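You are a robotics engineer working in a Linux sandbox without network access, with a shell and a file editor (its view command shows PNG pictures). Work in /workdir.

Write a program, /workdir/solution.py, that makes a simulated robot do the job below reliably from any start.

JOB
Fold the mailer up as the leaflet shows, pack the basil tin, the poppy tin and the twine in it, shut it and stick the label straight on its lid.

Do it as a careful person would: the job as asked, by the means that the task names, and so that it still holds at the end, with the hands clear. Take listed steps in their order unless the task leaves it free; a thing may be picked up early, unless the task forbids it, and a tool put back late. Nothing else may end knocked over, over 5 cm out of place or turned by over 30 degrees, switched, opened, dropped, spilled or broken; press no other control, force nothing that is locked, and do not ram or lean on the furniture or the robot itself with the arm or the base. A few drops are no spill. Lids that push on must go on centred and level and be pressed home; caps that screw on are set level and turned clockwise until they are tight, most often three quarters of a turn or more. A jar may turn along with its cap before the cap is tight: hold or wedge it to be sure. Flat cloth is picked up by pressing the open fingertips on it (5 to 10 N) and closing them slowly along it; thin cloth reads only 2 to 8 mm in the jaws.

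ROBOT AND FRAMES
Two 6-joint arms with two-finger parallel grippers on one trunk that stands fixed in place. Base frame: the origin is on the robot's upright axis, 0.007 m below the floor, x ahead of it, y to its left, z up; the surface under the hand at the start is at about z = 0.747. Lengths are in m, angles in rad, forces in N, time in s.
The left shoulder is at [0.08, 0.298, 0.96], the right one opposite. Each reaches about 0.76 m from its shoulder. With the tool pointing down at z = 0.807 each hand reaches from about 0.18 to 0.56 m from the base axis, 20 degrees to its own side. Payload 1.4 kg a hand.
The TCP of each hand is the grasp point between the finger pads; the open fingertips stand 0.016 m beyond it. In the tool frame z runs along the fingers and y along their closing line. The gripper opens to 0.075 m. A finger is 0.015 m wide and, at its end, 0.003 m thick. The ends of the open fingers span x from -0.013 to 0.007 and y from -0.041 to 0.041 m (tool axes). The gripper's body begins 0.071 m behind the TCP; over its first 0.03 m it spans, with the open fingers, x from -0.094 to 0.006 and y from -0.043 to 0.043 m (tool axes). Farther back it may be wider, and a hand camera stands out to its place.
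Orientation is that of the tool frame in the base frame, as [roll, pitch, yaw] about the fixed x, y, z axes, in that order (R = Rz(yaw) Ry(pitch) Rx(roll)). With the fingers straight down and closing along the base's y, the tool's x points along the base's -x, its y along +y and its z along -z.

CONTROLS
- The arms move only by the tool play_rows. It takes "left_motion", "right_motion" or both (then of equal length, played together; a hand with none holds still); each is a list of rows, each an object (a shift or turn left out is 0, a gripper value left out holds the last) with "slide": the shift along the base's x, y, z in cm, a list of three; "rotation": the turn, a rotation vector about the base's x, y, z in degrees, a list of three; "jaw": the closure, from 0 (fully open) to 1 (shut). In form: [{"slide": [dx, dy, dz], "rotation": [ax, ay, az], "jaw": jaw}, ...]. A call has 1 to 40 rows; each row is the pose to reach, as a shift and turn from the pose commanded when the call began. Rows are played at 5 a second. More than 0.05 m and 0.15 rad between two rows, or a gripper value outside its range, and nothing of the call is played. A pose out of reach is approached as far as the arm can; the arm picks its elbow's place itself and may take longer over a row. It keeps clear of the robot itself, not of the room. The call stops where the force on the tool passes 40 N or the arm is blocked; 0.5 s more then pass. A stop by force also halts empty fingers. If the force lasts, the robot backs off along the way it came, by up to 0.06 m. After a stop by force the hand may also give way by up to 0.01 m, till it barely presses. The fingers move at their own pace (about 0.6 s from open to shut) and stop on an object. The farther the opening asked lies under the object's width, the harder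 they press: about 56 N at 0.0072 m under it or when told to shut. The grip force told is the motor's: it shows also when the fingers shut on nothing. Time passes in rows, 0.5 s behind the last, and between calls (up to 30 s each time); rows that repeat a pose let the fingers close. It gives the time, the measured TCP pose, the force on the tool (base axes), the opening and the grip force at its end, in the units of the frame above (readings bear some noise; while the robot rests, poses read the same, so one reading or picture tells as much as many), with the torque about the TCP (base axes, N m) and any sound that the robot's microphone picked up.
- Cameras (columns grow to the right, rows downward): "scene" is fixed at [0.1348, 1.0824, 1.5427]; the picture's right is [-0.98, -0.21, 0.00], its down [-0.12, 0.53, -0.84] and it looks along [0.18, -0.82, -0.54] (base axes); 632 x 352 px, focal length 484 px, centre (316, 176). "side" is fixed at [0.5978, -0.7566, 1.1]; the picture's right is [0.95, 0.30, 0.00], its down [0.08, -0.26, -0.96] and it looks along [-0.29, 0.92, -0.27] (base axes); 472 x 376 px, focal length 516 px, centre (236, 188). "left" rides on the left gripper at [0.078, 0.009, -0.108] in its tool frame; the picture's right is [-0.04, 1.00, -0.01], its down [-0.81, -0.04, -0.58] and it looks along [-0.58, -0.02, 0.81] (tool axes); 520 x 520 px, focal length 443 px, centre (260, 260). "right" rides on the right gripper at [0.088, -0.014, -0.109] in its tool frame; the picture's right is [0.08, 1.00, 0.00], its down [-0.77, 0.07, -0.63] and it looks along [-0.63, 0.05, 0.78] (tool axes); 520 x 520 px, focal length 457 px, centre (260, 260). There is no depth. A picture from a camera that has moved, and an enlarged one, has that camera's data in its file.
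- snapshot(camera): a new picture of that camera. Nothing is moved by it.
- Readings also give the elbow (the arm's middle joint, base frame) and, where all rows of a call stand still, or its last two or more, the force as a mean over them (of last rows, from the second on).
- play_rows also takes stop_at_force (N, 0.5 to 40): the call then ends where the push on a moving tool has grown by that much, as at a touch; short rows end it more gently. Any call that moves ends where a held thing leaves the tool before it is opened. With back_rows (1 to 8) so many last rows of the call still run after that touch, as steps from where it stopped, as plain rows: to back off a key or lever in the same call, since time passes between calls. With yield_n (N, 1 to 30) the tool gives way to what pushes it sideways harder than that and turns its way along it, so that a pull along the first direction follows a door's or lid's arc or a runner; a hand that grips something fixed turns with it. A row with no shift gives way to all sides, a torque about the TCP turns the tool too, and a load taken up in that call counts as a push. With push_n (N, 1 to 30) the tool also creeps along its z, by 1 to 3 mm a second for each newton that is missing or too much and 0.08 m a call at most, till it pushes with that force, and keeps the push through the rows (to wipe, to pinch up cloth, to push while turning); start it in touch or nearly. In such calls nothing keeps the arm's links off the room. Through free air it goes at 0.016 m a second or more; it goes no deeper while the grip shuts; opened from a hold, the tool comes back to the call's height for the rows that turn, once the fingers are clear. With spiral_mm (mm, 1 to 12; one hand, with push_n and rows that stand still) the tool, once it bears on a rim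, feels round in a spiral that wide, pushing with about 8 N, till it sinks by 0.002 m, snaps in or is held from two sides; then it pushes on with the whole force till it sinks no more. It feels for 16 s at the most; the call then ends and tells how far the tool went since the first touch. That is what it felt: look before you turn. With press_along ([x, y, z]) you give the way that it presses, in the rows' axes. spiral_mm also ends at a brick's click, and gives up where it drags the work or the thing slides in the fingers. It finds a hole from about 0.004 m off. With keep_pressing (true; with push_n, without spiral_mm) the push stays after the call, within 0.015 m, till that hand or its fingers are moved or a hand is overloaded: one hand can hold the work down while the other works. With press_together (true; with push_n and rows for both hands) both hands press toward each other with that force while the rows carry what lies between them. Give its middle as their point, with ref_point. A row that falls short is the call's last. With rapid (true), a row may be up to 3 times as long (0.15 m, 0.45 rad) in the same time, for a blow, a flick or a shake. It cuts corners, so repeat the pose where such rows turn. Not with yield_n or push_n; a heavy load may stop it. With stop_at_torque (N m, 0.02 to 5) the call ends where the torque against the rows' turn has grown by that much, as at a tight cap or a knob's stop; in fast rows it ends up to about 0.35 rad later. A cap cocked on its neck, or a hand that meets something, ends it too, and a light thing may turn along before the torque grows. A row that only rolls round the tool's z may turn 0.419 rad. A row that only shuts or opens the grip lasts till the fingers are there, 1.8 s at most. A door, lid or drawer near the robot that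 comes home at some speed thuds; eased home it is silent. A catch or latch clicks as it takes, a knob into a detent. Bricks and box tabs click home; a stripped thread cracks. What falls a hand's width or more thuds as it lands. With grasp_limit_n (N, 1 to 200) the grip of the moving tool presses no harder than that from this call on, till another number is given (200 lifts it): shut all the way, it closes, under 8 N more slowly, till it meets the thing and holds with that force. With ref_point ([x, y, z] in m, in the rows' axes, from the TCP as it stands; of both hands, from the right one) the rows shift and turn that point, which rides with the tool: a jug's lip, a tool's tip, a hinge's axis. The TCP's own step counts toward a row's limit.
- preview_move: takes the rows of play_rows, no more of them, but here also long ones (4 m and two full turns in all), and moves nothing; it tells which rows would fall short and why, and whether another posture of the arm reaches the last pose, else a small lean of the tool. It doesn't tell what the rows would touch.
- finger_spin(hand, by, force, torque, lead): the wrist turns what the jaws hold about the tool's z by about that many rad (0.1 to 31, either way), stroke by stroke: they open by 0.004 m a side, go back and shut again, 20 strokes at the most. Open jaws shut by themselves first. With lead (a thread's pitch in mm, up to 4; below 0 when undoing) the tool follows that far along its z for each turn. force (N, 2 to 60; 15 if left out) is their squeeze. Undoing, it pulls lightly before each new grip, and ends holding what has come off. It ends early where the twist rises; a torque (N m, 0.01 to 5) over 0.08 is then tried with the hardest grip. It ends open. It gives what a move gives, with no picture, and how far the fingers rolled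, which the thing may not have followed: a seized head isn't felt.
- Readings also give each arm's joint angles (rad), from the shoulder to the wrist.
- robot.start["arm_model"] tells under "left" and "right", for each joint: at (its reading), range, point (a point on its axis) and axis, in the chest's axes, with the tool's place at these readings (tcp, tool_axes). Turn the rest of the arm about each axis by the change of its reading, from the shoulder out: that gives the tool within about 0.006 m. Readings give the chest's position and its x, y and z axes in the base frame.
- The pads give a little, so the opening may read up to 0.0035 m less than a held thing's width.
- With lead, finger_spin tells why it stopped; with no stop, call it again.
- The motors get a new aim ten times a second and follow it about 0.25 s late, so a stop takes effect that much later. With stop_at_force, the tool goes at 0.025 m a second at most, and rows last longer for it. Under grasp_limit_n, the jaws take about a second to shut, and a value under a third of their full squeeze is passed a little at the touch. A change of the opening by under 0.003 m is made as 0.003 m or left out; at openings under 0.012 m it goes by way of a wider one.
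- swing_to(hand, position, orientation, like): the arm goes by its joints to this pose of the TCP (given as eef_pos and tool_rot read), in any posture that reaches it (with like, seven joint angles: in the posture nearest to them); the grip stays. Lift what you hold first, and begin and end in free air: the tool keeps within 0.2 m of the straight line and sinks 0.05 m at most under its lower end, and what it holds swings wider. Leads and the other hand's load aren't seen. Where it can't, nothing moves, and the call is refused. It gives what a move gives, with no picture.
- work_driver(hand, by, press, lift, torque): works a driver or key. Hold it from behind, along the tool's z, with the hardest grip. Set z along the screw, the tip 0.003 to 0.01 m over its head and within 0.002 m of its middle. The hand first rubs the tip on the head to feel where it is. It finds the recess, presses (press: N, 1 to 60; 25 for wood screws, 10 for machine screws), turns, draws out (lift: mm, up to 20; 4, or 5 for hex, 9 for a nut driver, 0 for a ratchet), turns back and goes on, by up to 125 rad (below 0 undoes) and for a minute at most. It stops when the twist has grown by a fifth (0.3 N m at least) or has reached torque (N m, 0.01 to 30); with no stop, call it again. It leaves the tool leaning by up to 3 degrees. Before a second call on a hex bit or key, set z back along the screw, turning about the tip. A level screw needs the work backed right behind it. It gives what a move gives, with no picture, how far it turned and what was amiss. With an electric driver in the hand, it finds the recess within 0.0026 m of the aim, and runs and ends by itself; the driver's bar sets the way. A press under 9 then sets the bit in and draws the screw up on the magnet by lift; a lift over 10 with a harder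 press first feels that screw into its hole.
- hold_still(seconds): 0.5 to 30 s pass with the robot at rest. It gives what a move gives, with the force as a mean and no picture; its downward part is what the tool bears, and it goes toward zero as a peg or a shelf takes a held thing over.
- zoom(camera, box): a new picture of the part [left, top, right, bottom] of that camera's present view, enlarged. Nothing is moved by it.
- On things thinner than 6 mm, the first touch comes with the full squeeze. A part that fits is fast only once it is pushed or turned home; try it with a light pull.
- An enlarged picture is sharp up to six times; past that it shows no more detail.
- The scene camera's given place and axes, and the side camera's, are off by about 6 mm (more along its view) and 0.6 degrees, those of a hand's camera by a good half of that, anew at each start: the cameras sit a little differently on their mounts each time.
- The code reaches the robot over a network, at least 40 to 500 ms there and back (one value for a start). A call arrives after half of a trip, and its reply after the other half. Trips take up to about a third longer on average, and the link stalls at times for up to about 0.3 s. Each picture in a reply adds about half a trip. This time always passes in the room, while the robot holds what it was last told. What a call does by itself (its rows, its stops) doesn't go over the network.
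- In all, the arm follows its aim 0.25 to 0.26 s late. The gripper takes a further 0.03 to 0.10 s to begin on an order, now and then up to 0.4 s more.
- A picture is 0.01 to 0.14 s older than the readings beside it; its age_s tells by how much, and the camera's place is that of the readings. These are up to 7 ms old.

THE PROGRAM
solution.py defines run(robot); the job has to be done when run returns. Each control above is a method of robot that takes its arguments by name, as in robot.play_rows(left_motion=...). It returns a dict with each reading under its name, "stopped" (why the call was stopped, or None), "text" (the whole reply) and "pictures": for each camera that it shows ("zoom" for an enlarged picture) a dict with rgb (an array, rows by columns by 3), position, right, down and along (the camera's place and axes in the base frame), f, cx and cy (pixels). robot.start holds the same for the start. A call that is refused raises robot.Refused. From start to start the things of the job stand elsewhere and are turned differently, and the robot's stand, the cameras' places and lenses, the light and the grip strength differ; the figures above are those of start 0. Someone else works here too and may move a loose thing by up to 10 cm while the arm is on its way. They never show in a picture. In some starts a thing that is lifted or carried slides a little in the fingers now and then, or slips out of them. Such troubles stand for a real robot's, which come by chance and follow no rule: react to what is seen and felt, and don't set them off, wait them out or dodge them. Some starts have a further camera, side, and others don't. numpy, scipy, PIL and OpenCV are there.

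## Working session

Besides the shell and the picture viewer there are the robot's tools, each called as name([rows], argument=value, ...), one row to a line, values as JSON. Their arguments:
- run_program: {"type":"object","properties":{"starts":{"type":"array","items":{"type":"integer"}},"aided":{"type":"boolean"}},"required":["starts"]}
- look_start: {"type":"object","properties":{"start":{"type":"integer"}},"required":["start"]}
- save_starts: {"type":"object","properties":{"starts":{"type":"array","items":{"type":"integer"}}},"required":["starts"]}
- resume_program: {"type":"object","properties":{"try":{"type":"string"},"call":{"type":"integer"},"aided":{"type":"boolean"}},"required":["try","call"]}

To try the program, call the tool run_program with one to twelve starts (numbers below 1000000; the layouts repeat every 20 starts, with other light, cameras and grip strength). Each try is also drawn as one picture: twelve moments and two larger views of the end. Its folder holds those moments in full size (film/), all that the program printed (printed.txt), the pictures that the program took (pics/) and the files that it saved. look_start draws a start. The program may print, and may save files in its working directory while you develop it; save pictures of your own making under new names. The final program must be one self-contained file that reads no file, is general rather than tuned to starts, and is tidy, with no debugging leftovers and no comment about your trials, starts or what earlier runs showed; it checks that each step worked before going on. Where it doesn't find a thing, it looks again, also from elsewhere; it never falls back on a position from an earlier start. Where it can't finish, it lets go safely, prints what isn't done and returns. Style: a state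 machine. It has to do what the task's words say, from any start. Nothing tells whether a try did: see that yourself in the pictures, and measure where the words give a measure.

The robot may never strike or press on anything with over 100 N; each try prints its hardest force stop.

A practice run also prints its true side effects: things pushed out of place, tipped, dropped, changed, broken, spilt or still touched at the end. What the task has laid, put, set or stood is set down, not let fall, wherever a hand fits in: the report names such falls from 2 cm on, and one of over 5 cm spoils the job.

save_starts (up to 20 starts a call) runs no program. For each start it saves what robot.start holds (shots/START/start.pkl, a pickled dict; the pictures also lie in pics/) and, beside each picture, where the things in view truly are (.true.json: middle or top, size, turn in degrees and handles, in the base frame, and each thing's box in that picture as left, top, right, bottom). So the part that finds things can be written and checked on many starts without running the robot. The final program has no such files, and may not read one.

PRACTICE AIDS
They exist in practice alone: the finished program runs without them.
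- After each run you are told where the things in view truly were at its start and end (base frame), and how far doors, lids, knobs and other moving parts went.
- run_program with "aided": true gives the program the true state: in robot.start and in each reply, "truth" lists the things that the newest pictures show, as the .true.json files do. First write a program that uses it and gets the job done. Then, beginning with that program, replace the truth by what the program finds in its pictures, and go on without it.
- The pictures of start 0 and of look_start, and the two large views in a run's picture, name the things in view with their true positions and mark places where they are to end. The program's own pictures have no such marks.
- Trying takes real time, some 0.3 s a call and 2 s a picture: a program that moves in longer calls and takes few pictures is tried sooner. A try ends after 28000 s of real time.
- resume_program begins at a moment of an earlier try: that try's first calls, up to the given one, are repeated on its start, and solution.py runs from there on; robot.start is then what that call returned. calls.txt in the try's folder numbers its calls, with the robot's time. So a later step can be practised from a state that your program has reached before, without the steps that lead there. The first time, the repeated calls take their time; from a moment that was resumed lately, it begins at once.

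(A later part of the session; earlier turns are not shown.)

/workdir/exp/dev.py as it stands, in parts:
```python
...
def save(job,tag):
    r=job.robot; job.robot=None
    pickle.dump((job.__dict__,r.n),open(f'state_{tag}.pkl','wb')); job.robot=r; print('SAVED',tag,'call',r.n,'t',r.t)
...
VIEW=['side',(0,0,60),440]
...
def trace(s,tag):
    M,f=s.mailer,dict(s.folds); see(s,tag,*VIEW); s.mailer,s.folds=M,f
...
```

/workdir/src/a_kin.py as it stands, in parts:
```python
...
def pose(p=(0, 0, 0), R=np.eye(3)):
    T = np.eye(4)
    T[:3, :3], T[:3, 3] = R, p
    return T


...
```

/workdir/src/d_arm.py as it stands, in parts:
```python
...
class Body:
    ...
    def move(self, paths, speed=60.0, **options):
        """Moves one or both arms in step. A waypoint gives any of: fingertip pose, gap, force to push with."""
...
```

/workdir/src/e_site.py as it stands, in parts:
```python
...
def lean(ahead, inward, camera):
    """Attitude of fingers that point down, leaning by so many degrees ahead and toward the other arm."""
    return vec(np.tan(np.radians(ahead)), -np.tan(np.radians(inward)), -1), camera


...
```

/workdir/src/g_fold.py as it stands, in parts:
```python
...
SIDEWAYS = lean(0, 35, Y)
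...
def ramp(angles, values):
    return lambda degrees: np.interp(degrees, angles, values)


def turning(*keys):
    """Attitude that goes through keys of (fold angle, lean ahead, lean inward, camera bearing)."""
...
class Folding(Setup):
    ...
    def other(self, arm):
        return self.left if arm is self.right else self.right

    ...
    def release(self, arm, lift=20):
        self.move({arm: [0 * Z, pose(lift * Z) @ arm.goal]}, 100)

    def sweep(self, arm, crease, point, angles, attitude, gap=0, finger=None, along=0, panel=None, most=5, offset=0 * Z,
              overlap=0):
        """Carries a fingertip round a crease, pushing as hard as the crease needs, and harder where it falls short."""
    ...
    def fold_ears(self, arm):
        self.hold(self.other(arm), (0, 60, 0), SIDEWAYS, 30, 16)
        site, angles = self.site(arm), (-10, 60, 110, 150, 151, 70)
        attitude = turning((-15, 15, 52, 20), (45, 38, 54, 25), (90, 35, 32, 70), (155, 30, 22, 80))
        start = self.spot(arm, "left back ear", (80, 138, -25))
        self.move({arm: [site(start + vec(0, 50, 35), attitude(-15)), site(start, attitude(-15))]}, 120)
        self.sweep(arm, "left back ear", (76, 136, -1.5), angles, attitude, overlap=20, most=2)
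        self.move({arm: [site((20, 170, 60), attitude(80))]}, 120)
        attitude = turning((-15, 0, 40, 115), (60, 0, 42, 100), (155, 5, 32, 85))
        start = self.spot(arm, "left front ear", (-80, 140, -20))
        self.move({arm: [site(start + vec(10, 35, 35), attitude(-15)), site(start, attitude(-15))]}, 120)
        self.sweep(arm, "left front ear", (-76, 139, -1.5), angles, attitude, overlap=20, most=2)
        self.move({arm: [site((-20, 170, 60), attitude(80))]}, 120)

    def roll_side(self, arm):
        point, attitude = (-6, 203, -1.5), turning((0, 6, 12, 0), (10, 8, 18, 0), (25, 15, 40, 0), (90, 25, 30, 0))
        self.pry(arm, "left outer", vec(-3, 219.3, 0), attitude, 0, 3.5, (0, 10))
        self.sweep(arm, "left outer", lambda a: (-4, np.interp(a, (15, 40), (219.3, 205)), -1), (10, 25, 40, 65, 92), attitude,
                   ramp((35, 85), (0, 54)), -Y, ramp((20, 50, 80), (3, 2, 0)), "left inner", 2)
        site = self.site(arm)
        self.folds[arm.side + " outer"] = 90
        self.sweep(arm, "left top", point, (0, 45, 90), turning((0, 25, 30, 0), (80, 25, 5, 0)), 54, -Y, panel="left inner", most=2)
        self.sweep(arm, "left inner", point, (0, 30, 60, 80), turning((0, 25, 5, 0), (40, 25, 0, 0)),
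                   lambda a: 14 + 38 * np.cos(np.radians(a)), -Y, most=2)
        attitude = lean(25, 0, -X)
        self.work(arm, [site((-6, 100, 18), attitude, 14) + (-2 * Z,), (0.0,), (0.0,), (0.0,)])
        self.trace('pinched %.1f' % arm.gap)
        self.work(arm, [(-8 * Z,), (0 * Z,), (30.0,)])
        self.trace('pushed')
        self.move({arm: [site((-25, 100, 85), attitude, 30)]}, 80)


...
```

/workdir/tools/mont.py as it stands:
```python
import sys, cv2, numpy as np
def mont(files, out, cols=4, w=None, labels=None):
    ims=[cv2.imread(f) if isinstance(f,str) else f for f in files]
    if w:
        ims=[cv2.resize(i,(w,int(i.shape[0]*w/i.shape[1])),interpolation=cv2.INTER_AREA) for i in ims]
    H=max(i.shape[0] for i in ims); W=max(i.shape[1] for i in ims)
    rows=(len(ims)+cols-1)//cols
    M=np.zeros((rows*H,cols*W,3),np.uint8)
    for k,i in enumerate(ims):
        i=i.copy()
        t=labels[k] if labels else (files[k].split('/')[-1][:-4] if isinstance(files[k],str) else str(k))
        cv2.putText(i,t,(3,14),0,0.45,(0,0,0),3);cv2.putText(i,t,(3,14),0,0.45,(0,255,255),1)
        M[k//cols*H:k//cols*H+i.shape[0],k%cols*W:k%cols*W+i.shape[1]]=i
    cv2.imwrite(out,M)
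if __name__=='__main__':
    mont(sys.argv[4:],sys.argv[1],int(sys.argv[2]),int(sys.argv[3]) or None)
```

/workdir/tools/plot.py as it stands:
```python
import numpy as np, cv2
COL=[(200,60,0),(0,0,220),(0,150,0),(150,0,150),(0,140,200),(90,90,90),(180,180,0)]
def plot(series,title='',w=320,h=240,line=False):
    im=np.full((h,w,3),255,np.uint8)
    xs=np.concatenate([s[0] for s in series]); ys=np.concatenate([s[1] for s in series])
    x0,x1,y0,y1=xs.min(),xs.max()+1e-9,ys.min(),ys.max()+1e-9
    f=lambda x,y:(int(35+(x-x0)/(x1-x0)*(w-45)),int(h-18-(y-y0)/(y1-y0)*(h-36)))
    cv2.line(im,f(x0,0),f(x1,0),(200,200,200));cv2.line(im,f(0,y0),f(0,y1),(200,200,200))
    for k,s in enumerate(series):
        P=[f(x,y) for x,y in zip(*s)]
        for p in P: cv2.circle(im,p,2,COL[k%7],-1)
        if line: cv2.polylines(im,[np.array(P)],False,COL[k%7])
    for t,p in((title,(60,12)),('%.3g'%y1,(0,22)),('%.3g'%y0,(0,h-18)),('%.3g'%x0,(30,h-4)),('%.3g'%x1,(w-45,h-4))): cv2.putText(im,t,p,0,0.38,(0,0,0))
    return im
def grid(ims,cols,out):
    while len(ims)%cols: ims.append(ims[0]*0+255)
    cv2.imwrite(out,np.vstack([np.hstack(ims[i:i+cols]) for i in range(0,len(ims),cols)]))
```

resume_program(try="043_start11", call=204, aided=true)

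```text
start 11: the program ran to its end; ended at 518 s after 68 calls; force stops 0; side effects: post mailer is still touched; picture: runs/046_start11/film.png
truly, at the start (base frame, m): mailer middle [0.361, -0.058, 0.743], turned -74.0 degrees; basil tin middle [0.692, 0.145, 0.751], turned -6.0 degrees; mailer inside top [0.365, -0.057, 0.744], turned -74.0 degrees; poppy tin middle [0.63, 0.215, 0.751], turned 133.0 degrees; twine middle [0.678, 0.315, 0.751], turned 63.0 degrees; label middle [0.569, -0.436, 0.816], turned -69.0 degrees; mailer right outer wall middle [0.398, -0.184, 0.743], turned to -0.0 degrees (shut 90.0, open 0.0); mailer right front ear middle [0.319, -0.2, 0.743], turned to -0.0 degrees (shut 90.0, open 0.0); mailer right wall top middle [0.406, -0.214, 0.743], turned to 0.0 degrees (shut 90.0, open 0.0); mailer right inner wall middle [0.415, -0.243, 0.743], turned to 0.0 degrees (shut 90.0, open 0.0); mailer front wall middle [0.283, -0.081, 0.743], turned to -0.0 degrees (shut 90.0, open 0.0); mailer right back ear middle [0.472, -0.154, 0.743], turned to 0.0 degrees (shut 90.0, open 0.0); mailer back wall middle [0.439, -0.035, 0.743], turned to -0.0 degrees (shut 90.0, open 0.0); mailer right lid wing middle [0.548, -0.12, 0.743], turned to 0.0 degrees (shut 90.0, open 0.0); mailer lid middle [0.516, -0.013, 0.743], turned to -0.0 degrees (shut 90.0, open 0.0); mailer left front ear middle [0.249, 0.037, 0.743], turned to -0.0 degrees (shut 90.0, open 0.0)
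truly, at the end (base frame, m): mailer middle [0.366, 0.011, 0.743], turned -90.0 degrees; basil tin middle [0.692, 0.145, 0.751], turned -6.0 degrees; mailer inside top [0.37, 0.011, 0.744], turned -90.0 degrees; poppy tin middle [0.63, 0.215, 0.751], turned 133.0 degrees; twine middle [0.678, 0.315, 0.751], turned 63.0 degrees; label middle [0.569, -0.436, 0.816], turned -69.0 degrees; mailer left outer wall middle [0.365, 0.142, 0.743], turned to 0.0 degrees (shut 90.0, open 0.0); mailer right front ear middle [0.332, -0.091, 0.772], turned to 85.3 degrees (shut 90.0, open 0.0); mailer left back ear middle [0.427, 0.134, 0.768], turned to -1.2 degrees (shut 90.0, open 0.0); mailer left front ear middle [0.304, 0.134, 0.768], turned to -7.8 degrees (shut 90.0, open 0.0); mailer front wall middle [0.308, 0.01, 0.77], turned to 80.8 degrees (shut 90.0, open 0.0); mailer back wall middle [0.427, 0.011, 0.77], turned to 75.4 degrees (shut 90.0, open 0.0); mailer left wall top middle [0.365, 0.172, 0.743], turned to -0.0 degrees (shut 90.0, open 0.0); mailer right back ear middle [0.404, -0.092, 0.774], turned to 82.5 degrees (shut 90.0, open 0.0); mailer right outer wall middle [0.367, -0.12, 0.743], turned to 0.0 degrees (shut 90.0, open 0.0); mailer right lid wing middle [0.446, -0.101, 0.848], turned to 9.2 degrees (shut 90.0, open 0.0)
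truly, parts that move: mailer right outer wall turns from 90 (shut) to 0 (open) degrees: -0 at the start, -0 to 5.1 on the way, 0 at the end; mailer right front ear turns from 90 (shut) to 0 (open) degrees: -0 at the start, -0 to 92.5 on the way, 85.3 at the end; mailer right wall top turns from 90 (shut) to 0 (open) degrees: 0 at the start, -0.1 to 4.5 on the way, 0.3 at the end; mailer right inner wall turns from 90 (shut) to 0 (open) degrees: 0 at the start, 0 to 4 on the way, 0.5 at the end; mailer front wall turns from 90 (shut) to 0 (open) degrees: -0 at the start, -0 to 92.3 on the way, 80.8 at the end; mailer right back ear turns from 90 (shut) to 0 (open) degrees: 0 at the start, 0 to 92.4 on the way, 82.5 at the end; mailer back wall turns from 90 (shut) to 0 (open) degrees: -0 at the start, -0 to 82.7 on the way, 75.4 at the end; mailer right lid wing turns from 90 (shut) to 0 (open) degrees: 0 at the start, 0 to 16.4 on the way, 9.2 at the end
 [221] d [-0.  0. -0.] 0.0  RBE=86 B=75 | l[-6 63  3]F[ 1  1 22] r[  14 -101    8]F[ 0  0 -2]
shut gap 2.8 grip 8.0 [224] d [-0.  0. -0.] 0.0  RFE=89 F=74 | l[-6 63  3]F[-1  1 22] r[ -12 -103   21]F[3 2 0]
down gap 3.1 grip 5.2 [226] d [-0.  0. -0.] 0.0  F=92 | l[-6 63  3]F[ 1  0 19] r[  -7 -103    6]F[-1  0 18]
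open gap 20.1 grip 0.1 [228] d [-0.  0. -0.] 0.0  RFE=85 F=82 | l[-6 63  3]F[ 0  1 22] r[ -2 -98   9]F[-1  0 -1]
shut gap 2.8 grip 9.1 [231] d [-0.  0. -0.] 0.0  RFE=91 RBE=91 | l[-6 63  3]F[ 1  2 22] r[   1 -102   16]F[0 0 0]
down gap 3.1 grip 6.4 [233] d [-0.  0. -0.] -0.0  F=89 B=81 | l[-6 63  3]F[ 1  0 20] r[   0 -101    6]F[ 1 -2 18]
open gap 19.8 grip 0.3 [235] d [-0. -0. -0.] -0.0  RFE=87 RBE=87 F=82 B=76 | l[-6 63  3]F[ 0  2 23] r[  3 -97   8]F[-1 -1  0]
on gap 74.7 grip 0.1 [238] d [-0. -0. -0.] 0.0  RW=9 | l[-6 63  3]F[ 0  1 20] r[  0 -99  57]F[-1  0  9]
closed gap 55.2 grip 0.2 [240] d [ 0.  0. -0.] 0.0  RBE=85 RFE=85 B=82 | l[-5 63  3]F[ 0  1 20] r[  0 -99  53]F[-4  0 19]
off gap 55.5 grip 0.0 [242] d [-0.  0. -0.] 0.0  RBE=82 RFE=83 B=75 | l[-6 63  3]F[-1  2 23] r[   1 -101   74]F[ 0  1 -2]
SAVED touched call 243 t 472.8
RO 10 f0.8 short 2 [248] d [ 0. -0. -0.] 0.0  RI=4 RT=4 RO=5 | l[-3 61  4]F[ 0  6 23] r[  -5 -219   19]F[ 1 -3 -2]
RO 25 f1.0 short -6 [250] d [ 0. -0. -0.] 0.0  RI=0 RT=0 RO=0 | l[-2 61  5]F[-1  5 24] r[  -8 -196   50]F[0 0 2]
RO 40 f0.1 short -1 [252] d [ 0. -0. -0.] 0.0   | l[-2 61  4]F[ 0  4 24] r[  -7 -181   63]F[ 4 -1 -1]
RO 65 f0.1 short 0 [254] d [ 0. -0. -0.] 0.0   | l[-3 63  3]F[ 1  3 23] r[  -7 -160   82]F[ 3 -1  0]
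RO 92 f0.1 short 1 [256] d [ 0. -0. -0.] -0.0   | l[-3 63  3]F[ 0  2 22] r[  -4 -125   89]F[ 2 -1 -1]
RT 45 f2.3 short -5 [258] d [ 0. -0. -0.] -0.0   | l[-2 62  4]F[-1  4 22] r[ -9 -92  81]F[-2 -2  0]
RT 90 f1.3 short -4 [260] d [ 0. -0. -0.] -0.0   | l[-3 63  4]F[ 0  2 22] r[-11 -88  51]F[0 0 2]
RI 30 f2.8 short -10 [262] d [ 0. -0. -0.] -0.0   | l[-5 63  3]F[ 1  1 22] r[-10 -95  31]F[-2 -2  0]
RI 60 f1.8 short -12 [264] d [ 0. -0. -0.] -0.0   | l[-5 64  3]F[ 1  2 21] r[ -16 -103   18]F[0 1 3]
RI 80 f1.8 short -10 [266] d [ 0. -0. -0.] -0.1   | l[-5 63  3]F[ 0  2 21] r[ -12 -108   15]F[0 1 1]
pinched 2.2 [268] d [ 0. -0. -0.] -0.0  RFE=90 | l[-3 63  4]F[ 0  2 22] r[ -11 -102   13]F[1 2 0]
pushed [270] d [ 0. -0. -0.] -0.0  RFE=85 | l[-3 63  4]F[-1  2 21] r[ -7 -99  18]F[-1  0 -1]
survey [272] d [ 0. -0. -0.] -0.0   | l[-3 63  4]F[ 0  1 21] r[-22 -97  87]F[ 1 -2 -2]
SAVED side call 272 t 516.9
```

```bash
cd /workdir && cat tools/layouts.py tools/load.py; ls -lat v | head
```

```text
exec(open('/workdir/tools/load.py').read())
def things(s):
    o={}
    for f in glob.glob(f'/workdir/shots/{s}/pics/*.true.json'):
        for t in json.load(open(f))['things']: o[t['name']]=t
    return o
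if __name__=='__main__':
  ims=[]
  for s in range(20):
    T=things(s); M=true_flat(list(T.values())); p=loadpic(f'/workdir/shots/{s}/pics/000_scene.png')
    ys,xs=np.meshgrid(np.arange(650,-650,-3.25),np.arange(900,50,-3.25))
    im=sample(p.rgb,p.project(np.stack([xs,ys,xs*0+M[2,3]],-1)))[:,:,::-1].copy()
    px=lambda P:np.int32(np.stack([(650-P[...,1])/3.25,(900-P[...,0])/3.25],-1))
    for n,t in T.items():
        c=1000*np.array(t.get('centre',t.get('top',[0,0,0])))
        if n in('basil tin','poppy tin','twine'): cv2.circle(im,px(c).tolist(),7,(0,255,255),1)
        if n=='label':
            Lb=pose(c,rot(Z,t['yaw']+90)); cv2.polylines(im,[px(apply(Lb,[(-20,-60,0),(100,-60,0),(100,60,0),(-20,60,0)]))],True,(0,0,255),2)
    for v in px(apply(pose((370,0,0)),BLANK_RIM[0][::6])): cv2.circle(im,v.tolist(),0,(255,255,255))
    for y in(300,-300): cv2.circle(im,px(vec(60,y)).tolist(),8,(255,0,0),2)
    ims.append(im); print(s,M[:3,3].round(),[n for n in T if not n.startswith('mailer')])
  mont(ims,'/workdir/v/a.png',4,None,[str(s) for s in range(20)])
import glob,sys,pickle,json,os
sys.path.insert(0,'/workdir/tools')
for f in sorted(glob.glob('/workdir/src/*.py')): exec(compile(open(f).read(),f,'exec'))
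from plot import plot,grid
from mont import mont
np.set_printoptions(precision=2,suppress=True,linewidth=200)
def rd(r,h): return pose(np.array(r[h+'_eef_pos'])*1000,Rotation.from_euler('xyz',r[h+'_tool_rot']).as_matrix())
TN={'front wall':'front','back wall':'back','lid':'lid'}
for s in('left','right'): TN.update({s+' front ear':s+' front ear',s+' back ear':s+' back ear',s+' outer wall':s+' outer',s+' wall top':s+' top',s+' inner wall':s+' inner',s+' lid wing':s+' wing'})
def true_flat(truth):
    C={'mailer':(0,0),'mailer front wall':(-81.3,0),'mailer back wall':(81.7,0),'mailer lid':(161.5,0)}
    for n,s in(('left',1),('right',-1)):
        for k,v in{'front ear':(-80.2,123.5),'back ear':(80.1,123.5),'inner wall':(0,192.2),'outer wall':(0,131),'wall top':(0,161.9),'lid wing':(162.2,112.1)}.items(): C[f'mailer {n} {k}']=(v[0],s*v[1])
    A=np.array([C[t['name']] for t in truth if t['name'] in C]); B=1000*np.array([t['centre'] for t in truth if t['name'] in C])
    a=(A-A.mean(0))@[1,1j]; b=(B-B.mean(0))[:,:2]@[1,1j]; R=rotvec(np.angle((b*a.conj()).sum())*Z)
    return pose(B.mean(0)-R@np.r_[A.mean(0),0],R)
def loadpic(f):
    p=json.load(open(f[:-4]+'.json')); p['rgb']=cv2.imread(f)[:,:,::-1].copy(); return Picture(p)
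total 94680
-rw-r--r--  1 agent agent  2965217 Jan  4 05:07 a.png
drwxr-xr-x 12 agent agent     4096 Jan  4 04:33 ..
-rw-r--r--  1 agent agent    63271 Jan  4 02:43 b.png
-rw-r--r--  1 agent agent 89058817 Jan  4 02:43 cal.pkl
drwxr-xr-x  2 agent agent     4096 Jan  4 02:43 .
-rw-r--r--  1 agent agent  1636421 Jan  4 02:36 blank.png
-rw-r--r--  1 agent agent  3212099 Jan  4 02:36 leaflet.png
```

View /workdir/v/a.png

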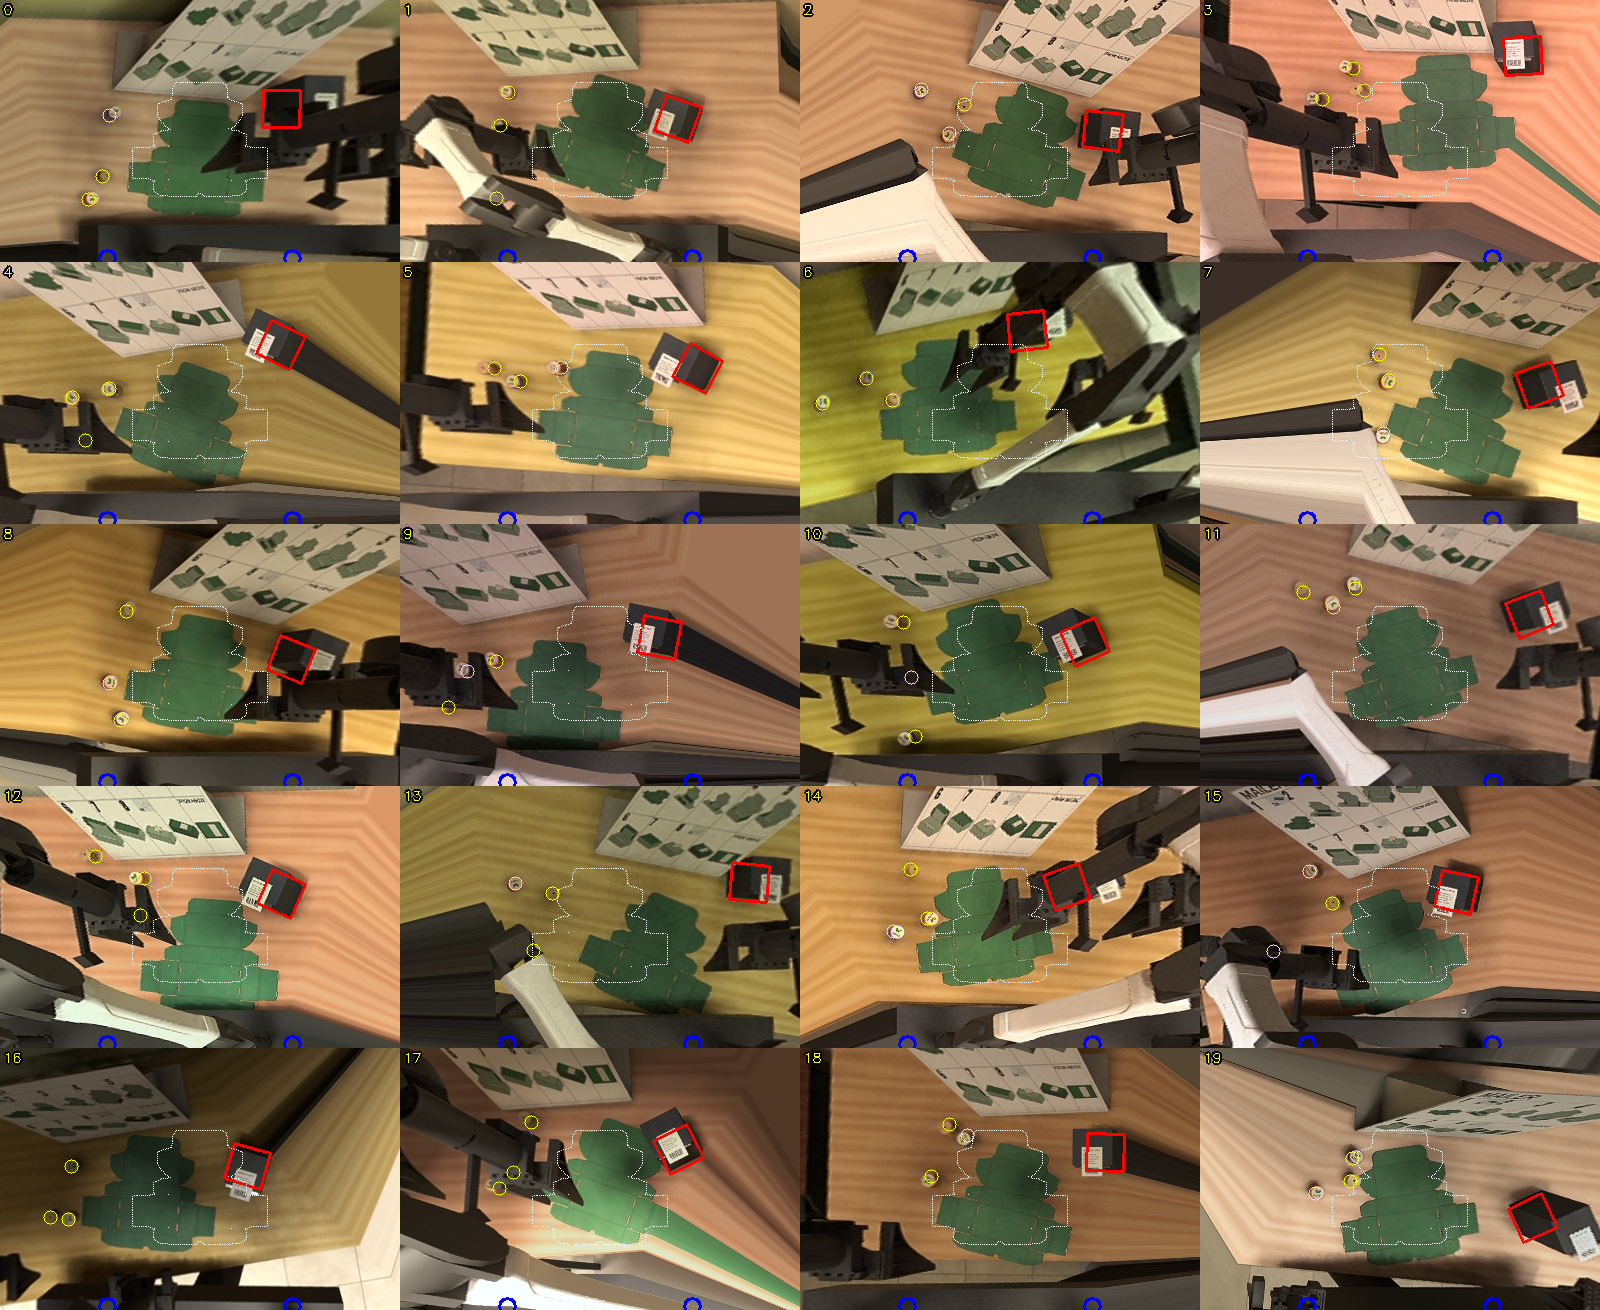

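```bash
cd /workdir && grep SAVED runs/046_start11/printed.txt; python3 - <<'P'
s=open('src/g_fold.py').read()
s=s.replace("turning((-15, 15, 52, 20), (45, 38, 54, 25), (90, 35, 32, 70), (155, 30, 22, 80))","turning((-15, 35, 42, 10), (45, 42, 45, 25), (90, 35, 32, 70), (155, 30, 22, 80))")
i=s.index('    def roll_side'); j=s.index('        self.folds[arm.side + " outer"] = 90')
s=s[:i]+'''    def clamp_ears(self, arm):
        """Draws the front and back walls upright by their ears and keeps them so."""
        site, attitude = self.site(arm), lean(24, 0, -X)
        self.move({arm: [site((-20, 130, 80), attitude, 25), site((-15, 101, 70), attitude, 25)]}, 120)
        for first, last, height in ((22, 6, 28), (-18, -4, 24), (3, -1, 19)):
            self.move({arm: [0 * Z, 20.0, site((first, 101, height), attitude, 20)]}, 80)
            self.move({arm: [0.0] * 4}, grasp_limit_n=5)
            self.move({arm: [site((last, 100, 2), attitude) + (-4 * Z,), -12 * Z]}, 40)
            self.trace('stroke')
        self.move({arm: [0.0] * 2}, grasp_limit_n=30)

    def roll_side(self, arm):
        site, holder = self.site(arm), self.other(arm)
        point, attitude = (-6, 203, -1.5), turning((10, 15, 48, 0), (90, 25, 30, 0))
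        down = holder.goal
        self.move({arm: [site((-10, 190, 90), attitude(90)), site((-6, 240, 25), attitude(0))],
                   holder: [0 * Z, pose(30 * Z) @ down]}, 120)
        self.trace('lifted')
        self.move({arm: [site((-6, 228, 3), attitude(0)), site((-6, 203, 2), attitude(0))]}, 60)
        self.move({holder: [down, -12 * Z]}, 50)
        self.trace('lowered')
        self.sweep(arm, "left outer", point, (2, 25, 60, 92), attitude, ramp((35, 85), (0, 54)), -Y, 0, "left inner", 2)
'''+s[j:]
open('src/g_fold.py','w').write(s)
P
cat > exp/e7.py <<'P'
STATE='/workdir/runs/046_start11/state_moved.pkl'
def steps(job):
    L,R=job.arms; VIEW[:]='scene',(0,20,40),330
    job.release(L,60); job.move({L:[job.site(L)((0,200,90),SIDEWAYS)],R:[job.site(R)((0,90,75),SIDEWAYS,30)]},150)
    job.fold_ears(L); job.survey(); job.clamp_ears(L); job.release(R,70); job.survey(); save(job,'clamped')
    VIEW[:]='side',(0,-110,50),260
    job.roll_side(R); job.survey(); save(job,'side'); print(job.heard)
P
./dry e7 | head -14
```

```text
SAVED moved call 213 t 413.2
SAVED touched call 243 t 472.8
SAVED side call 272 t 516.9
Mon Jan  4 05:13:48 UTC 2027
   3 r fold_ears/hold  r:RFE=5(f56) r:RBE=5(f56)
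   4 r fold_ears/hold  r:RFE=-2(f65) r:RBE=-3(f66)
   5 l fold_ears  l:LBE=-3(f28)
   6 lr sweep/work  l:LBE=-5(f28) r:RFE=-2(f65) r:RBE=-3(f66)
   7 lr sweep/work  l:LBE=4(f15) r:RFE=-2(f65) r:RBE=-3(f66)
   8 lr sweep/work  r:RFE=-2(f65) r:RBE=-3(f66)
   9 lr sweep/work  r:RFE=-2(f65) r:RBE=-3(f66)
   10 lr sweep/work  r:RFE=-2(f65) r:RBE=-3(f66)
   12 l fold_ears  l:LFE=6(f19)
   13 lr sweep/work  l:LFE=1(f14) r:RFE=-2(f65) r:RBE=-3(f66)
   14 lr sweep/work  r:RFE=-2(f65) r:RBE=-3(f66)
   15 lr sweep/work  l:LFE=4(f14) r:RFE=-2(f65) r:RBE=-3(f66)
   16 lr sweep/work  l:LFE=3(f14) r:RFE=-2(f65) r:RBE=-3(f66)
```

```bash
cd /workdir && ls && ls src exp tools && wc -l src/*.py exp/*.py && cat mk dry last
```

```text
__pycache__
dry
exp
last
mk
old
pics
runs
shots
solution.py
src
start0
tools
v
exp:
dev.py
e1.py
e2.py
e3.py
e4.py
e5.py
e6.py
e7.py
lib.py

src:
a_kin.py
b_model.py
c_vision.py
d_arm.py
e_site.py
f_job.py
g_fold.py

tools:
att.py
calfit.py
layouts.py
lens.py
load.py
mont.py
plot.py
probe.py
util.py
  143 src/a_kin.py
   82 src/b_model.py
  174 src/c_vision.py
  261 src/d_arm.py
   52 src/e_site.py
   55 src/f_job.py
  212 src/g_fold.py
  152 exp/dev.py
    6 exp/e1.py
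   18 exp/e2.py
    5 exp/e3.py
    7 exp/e4.py
    4 exp/e5.py
   16 exp/e6.py
    7 exp/e7.py
    0 exp/lib.py
 1194 total
#!/bin/bash
cd /workdir; cat src/*.py exp/dev.py exp/lib.py exp/$1.py > solution.py; python3 -m py_compile solution.py; date
#!/bin/bash
# dry eN [x y yaw]: kinematic check of an experiment
cd /workdir; ./mk $1; python3 - <<P
import sys; sys.argv=['x']
exec(open('solution.py').read())
class N: pass
job=dry(restore(N(),STATE)); job.folds={n:getattr(job,'folds',{}).get(n,0) for n in PANELS}; DRY=True
if "$2": job.mailer=pose((${2:-0},${3:-0},job.mailer[2,3]),rot(Z,${4:-0}))
steps(job); print('calls',job.robot.n,'time',round(job.robot.t))
P
#!/bin/bash
# last COLS WIDTH [sed line selection e.g. '2p;5,7p'] [pattern] [run]: montage of a run's pictures
cd /workdir; R=${5:-$(ls -d runs/* | tail -1)}
python3 tools/mont.py v/a.png $1 $2 $(ls $R/pics/*.png | grep -v /000_ | grep -E "${4:-zoom}" | sed -n "${3:-p}")
```

```bash
cd /workdir && cat src/a_kin.py src/b_model.py
```

```text
import re

import cv2
import numpy as np
from scipy.spatial import cKDTree
from scipy.spatial.transform import Rotation

X, Y, Z = np.eye(3)


# ---------------------------------------------------------------- geometry

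def vec(*values):
    return np.array(values, float)


def unit(v):
    return v / np.linalg.norm(v, axis=-1, keepdims=True)


def rotvec(v):
    """Rotation matrix of a rotation vector in rad."""
    return cv2.Rodrigues(np.asarray(v, float))[0]


def rot(axis, degrees):
    return rotvec(np.radians(degrees) * np.asarray(axis))


def rot_log(R):
    return Rotation.from_matrix(R).as_rotvec()


def pose(p=(0, 0, 0), R=np.eye(3)):
    T = np.eye(4)
    T[:3, :3], T[:3, 3] = R, p
    return T


def inv(T):
    return pose(-T[:3, :3].T @ T[:3, 3], T[:3, :3].T)


def apply(T, points):
    return np.asarray(points, float) @ T[:3, :3].T + T[:3, 3]


def nudge(v):
    """Small pose from a shift (mm) and a rotation vector (rad)."""
    return pose(v[:3], rotvec(v[3:6]))


def hinge(point, axis, degrees):
    R = rot(axis, degrees)
    return pose(point - R @ point, R)


def blend(A, B, t):
    turn = rot_log(A[:3, :3].T @ B[:3, :3])
    return pose(A[:3, 3] + t * (B[:3, 3] - A[:3, 3]), A[:3, :3] @ rotvec(t * turn))


def apart(A, B):
    """Distance (mm) and angle (rad) between two poses."""
    return np.linalg.norm(A[:3, 3] - B[:3, 3]), np.linalg.norm(rot_log(A[:3, :3].T @ B[:3, :3]))


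# -------------------------------------------------------------- kinematics

class Chain:
    """Kinematics of one arm. Joints: yaw, shoulder, elbow, wrist pitch, wrist swing, roll."""

    OFFSET, UPPER, FORE, CRANK, WRIST = 20.0, 264.0, 252.24, 0.2402, 74.0
    TCP = vec(44.0, 0.0, 166.3)
    MASSES = vec(0, 1.47, 0.98, 0.47, 0.4, 0.7)
    USED = [0, 1, 3, 4, 5, 6]
    ZERO = vec(0, 0, 0, 0, np.pi / 2, 0)

    def __init__(self, model, chest):
        mirror = np.sign(model["axis"][0][2])
        self.signs = vec(mirror, 1, 1, 1, mirror, mirror)
        self.base = 1000 * (vec(*model["point"][0][:2], model["point"][1][2]) + chest)
        ends = np.array([self.joints(end) for end in np.array(model["range"]).T])
        self.low, self.high = ends.min(0), ends.max(0)
        self.low[2] = self.CRANK + 0.15

    def joints(self, reading):
        return (np.asarray(reading)[self.USED] - self.ZERO) * self.signs

    def frames(self, q):
        """Tool pose, and a point on each joint's axis with that axis."""
        heading = rotvec(q[0] * Z)
        out, across = heading[:, 0], heading[:, 1]

        def link(length, angle):
            return length * (np.sin(angle) * out + np.cos(angle) * Z)

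        shoulder = self.base + self.OFFSET * out
        elbow = shoulder + link(self.UPPER, q[1])
        wrist = elbow + link(self.FORE, q[1] + q[2] - self.CRANK)
        centre = wrist + link(self.WRIST, q[1:4].sum())
        pitched = heading @ rotvec(q[1:4].sum() * Y)
        R = pitched @ rotvec(q[4] * X) @ rotvec(q[5] * Z)
        points = np.array([self.base, shoulder, elbow, wrist, centre, centre])
        axes = np.array([Z, across, across, across, pitched[:, 0], R[:, 2]])
        return pose(centre + R @ self.TCP, R), points, axes

    def forward(self, q):
        return self.frames(q)[0]

    def jacobian(self, q):
        T, points, axes = self.frames(q)
        return np.vstack([np.cross(axes, T[:3, 3] - points).T, axes.T])

    def load(self, q):
        """Rough torque (N m) that the arm's own weight puts on each joint."""
        T, points, axes = self.frames(q)
        centres = np.vstack([points[0], (points[1:4] + points[2:5]) / 2, points[4], points[4] + 80 * T[:3, 2]])
        levers = np.einsum("jk,jkc->jc", np.triu(np.tile(self.MASSES, (6, 1))), centres - points[:, None])
        return np.sum(np.cross(levers, -0.00981 * Z) * axes, 1)

    def inverse(self, T):
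        """Elbow-up joint angles of a tool pose, or None where it is too far or too near."""
        centre = T[:3, 3] - T[:3, :3] @ self.TCP - self.base
        yaw = np.arctan2(centre[1], centre[0])
        R = rotvec(-yaw * Z) @ T[:3, :3]
        pitch = np.arctan2(R[0, 2], R[2, 2]) % (2 * np.pi)
        swing, roll = -np.arcsin(np.clip(R[1, 2], -1, 1)), np.arctan2(R[1, 0], R[1, 1])
        out = np.hypot(*centre[:2]) - self.OFFSET - self.WRIST * np.sin(pitch)
        up = centre[2] - self.WRIST * np.cos(pitch)
        cosine = (out ** 2 + up ** 2 - self.UPPER ** 2 - self.FORE ** 2) / (2 * self.UPPER * self.FORE)
        if abs(cosine) > 1:
            return None
        bend = np.arccos(cosine)
        shoulder = np.arctan2(out, up) - np.arctan2(self.FORE * np.sin(bend), self.UPPER + self.FORE * cosine)
        elbow = bend + self.CRANK
        return vec(yaw, shoulder, elbow, pitch - shoulder - elbow, swing, roll)

    def margin(self, q):
        """How far (rad) the nearest joint stays from its stop."""
        return min((q - self.low).min(), (self.high - q).min())


# ------------------------------------------------------- the mailer's shape
# Mailer frame: origin in the middle of the floor panel, x toward the lid, y to the left; mm.

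CARD = 3.0


def mirrored(half):
    return half + [(x, -y) for x, y in half[::-1] if y]


def mailer_panels():
    """Each panel's parent, a point and the axis of its crease, and its outline in the flat blank."""
    panels = {
        "floor": (None, None, None, mirrored([(-54, 103.3), (54, 103.3)])),
        "front": ("floor", -54 * X, Y, mirrored([(-97.7, 0), (-99.2, 5.5), (-103.2, 9.5), (-108.7, 11),
                                                  (-108.7, 101.6), (-54, 101.6)])),
        "back": ("floor", 54 * X, -Y, mirrored([(54, 101.6), (109.5, 101.6)])),
        "lid": ("back", 108.8 * X, -Y, mirrored([(109.5, 93.6), (214.5, 93.6)])),
        "flap": ("lid", 213 * X, -Y, mirrored([(214.5, 88.4), (241.5, 88.4), (249.9, 86.7), (257.1, 82),
                                               (261.8, 74.8), (263.5, 66.4)])),
    }
    ear = [(57.3, 101.6), (57.3, 146.3), (62.3, 151.3), (90.8, 151.3), (105.2, 126.5), (106.8, 101.6)]
    wing = [(111.8, 93.6), (113.2, 100), (117.5, 108.5), (124, 116.5), (133, 124), (144, 131.8), (156.3, 139.3),
            (191.7, 139.3), (207.8, 93.6)]
    for side, s in (("left", 1), ("right", -1)):
        for name, parent, crease, outline in (
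                ("front ear", "front", 100, [(-x, y) for x, y in ear]),
                ("back ear", "back", 100, ear),
                ("outer", "floor", 103.3, [(-55.5, 103.3), (-55.5, 159.8), (55.5, 159.8), (55.5, 103.3)]),
                ("top", side + " outer", 158.3, [(-51.5, 159.8), (-51.5, 165.1), (51.5, 165.1), (51.5, 159.8)]),
                ("inner", side + " top", 165.1, [(-51.5, 165.1), (-48.8, 219.3), (48.8, 219.3), (51.5, 165.1)]),
                ("wing", "lid", 92.3, wing)):
            panels[f"{side} {name}"] = (parent, s * crease * Y, s * X, [(x, s * y) for x, y in outline])
    return panels


PANELS = mailer_panels()


def panel_poses(folds):
    """Pose of each panel in the mailer frame, from the fold angles in degrees."""
    poses = {}
    for name, (parent, point, axis, _) in PANELS.items():
        poses[name] = poses[parent] @ hinge(point, axis, folds.get(name, 0)) if parent else np.eye(4)
    return poses


def within(outline, points):
    """Which of the points lie inside the polygon."""
    x, y = points[..., 0], points[..., 1]
    inside = np.zeros(x.shape, bool)
    for (x0, y0), (x1, y1) in zip(outline, np.roll(outline, -1, 0)):
        if y0 != y1:
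            inside ^= ((y0 > y) != (y1 > y)) & (x < x0 + (y - y0) * (x1 - x0) / (y1 - y0))
    return inside


def rim(outline, step):
    """Points along a polygon, with their outward normals."""
    points, normals = [], []
    corners = np.c_[np.array(outline, float), np.zeros(len(outline))]
    for a, b in zip(corners, np.roll(corners, -1, 0)):
        count = max(1, round(np.linalg.norm(b - a) / step))
        normal = unit(np.cross(b - a, Z))
        if within(outline, (a + b) / 2 + 0.1 * normal):
            normal = -normal
        points += [a + (b - a) * (k + 0.5) / count for k in range(count)]
        normals += [normal] * count
    return np.array(points), np.array(normals)


def cut_edges(step):
    """Points along the blank's cut edges, their outward normals and their panels."""
    parts = []
    for name, panel in PANELS.items():
        points, normals = rim(panel[3], step)
        joined = np.any([within(other[3], points + reach * normals)
                         for other in PANELS.values() for reach in (0.5, 3)], axis=0)
        parts.append((points[~joined], normals[~joined], np.full((~joined).sum(), name)))
    return [np.concatenate(column) for column in zip(*parts)]
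```

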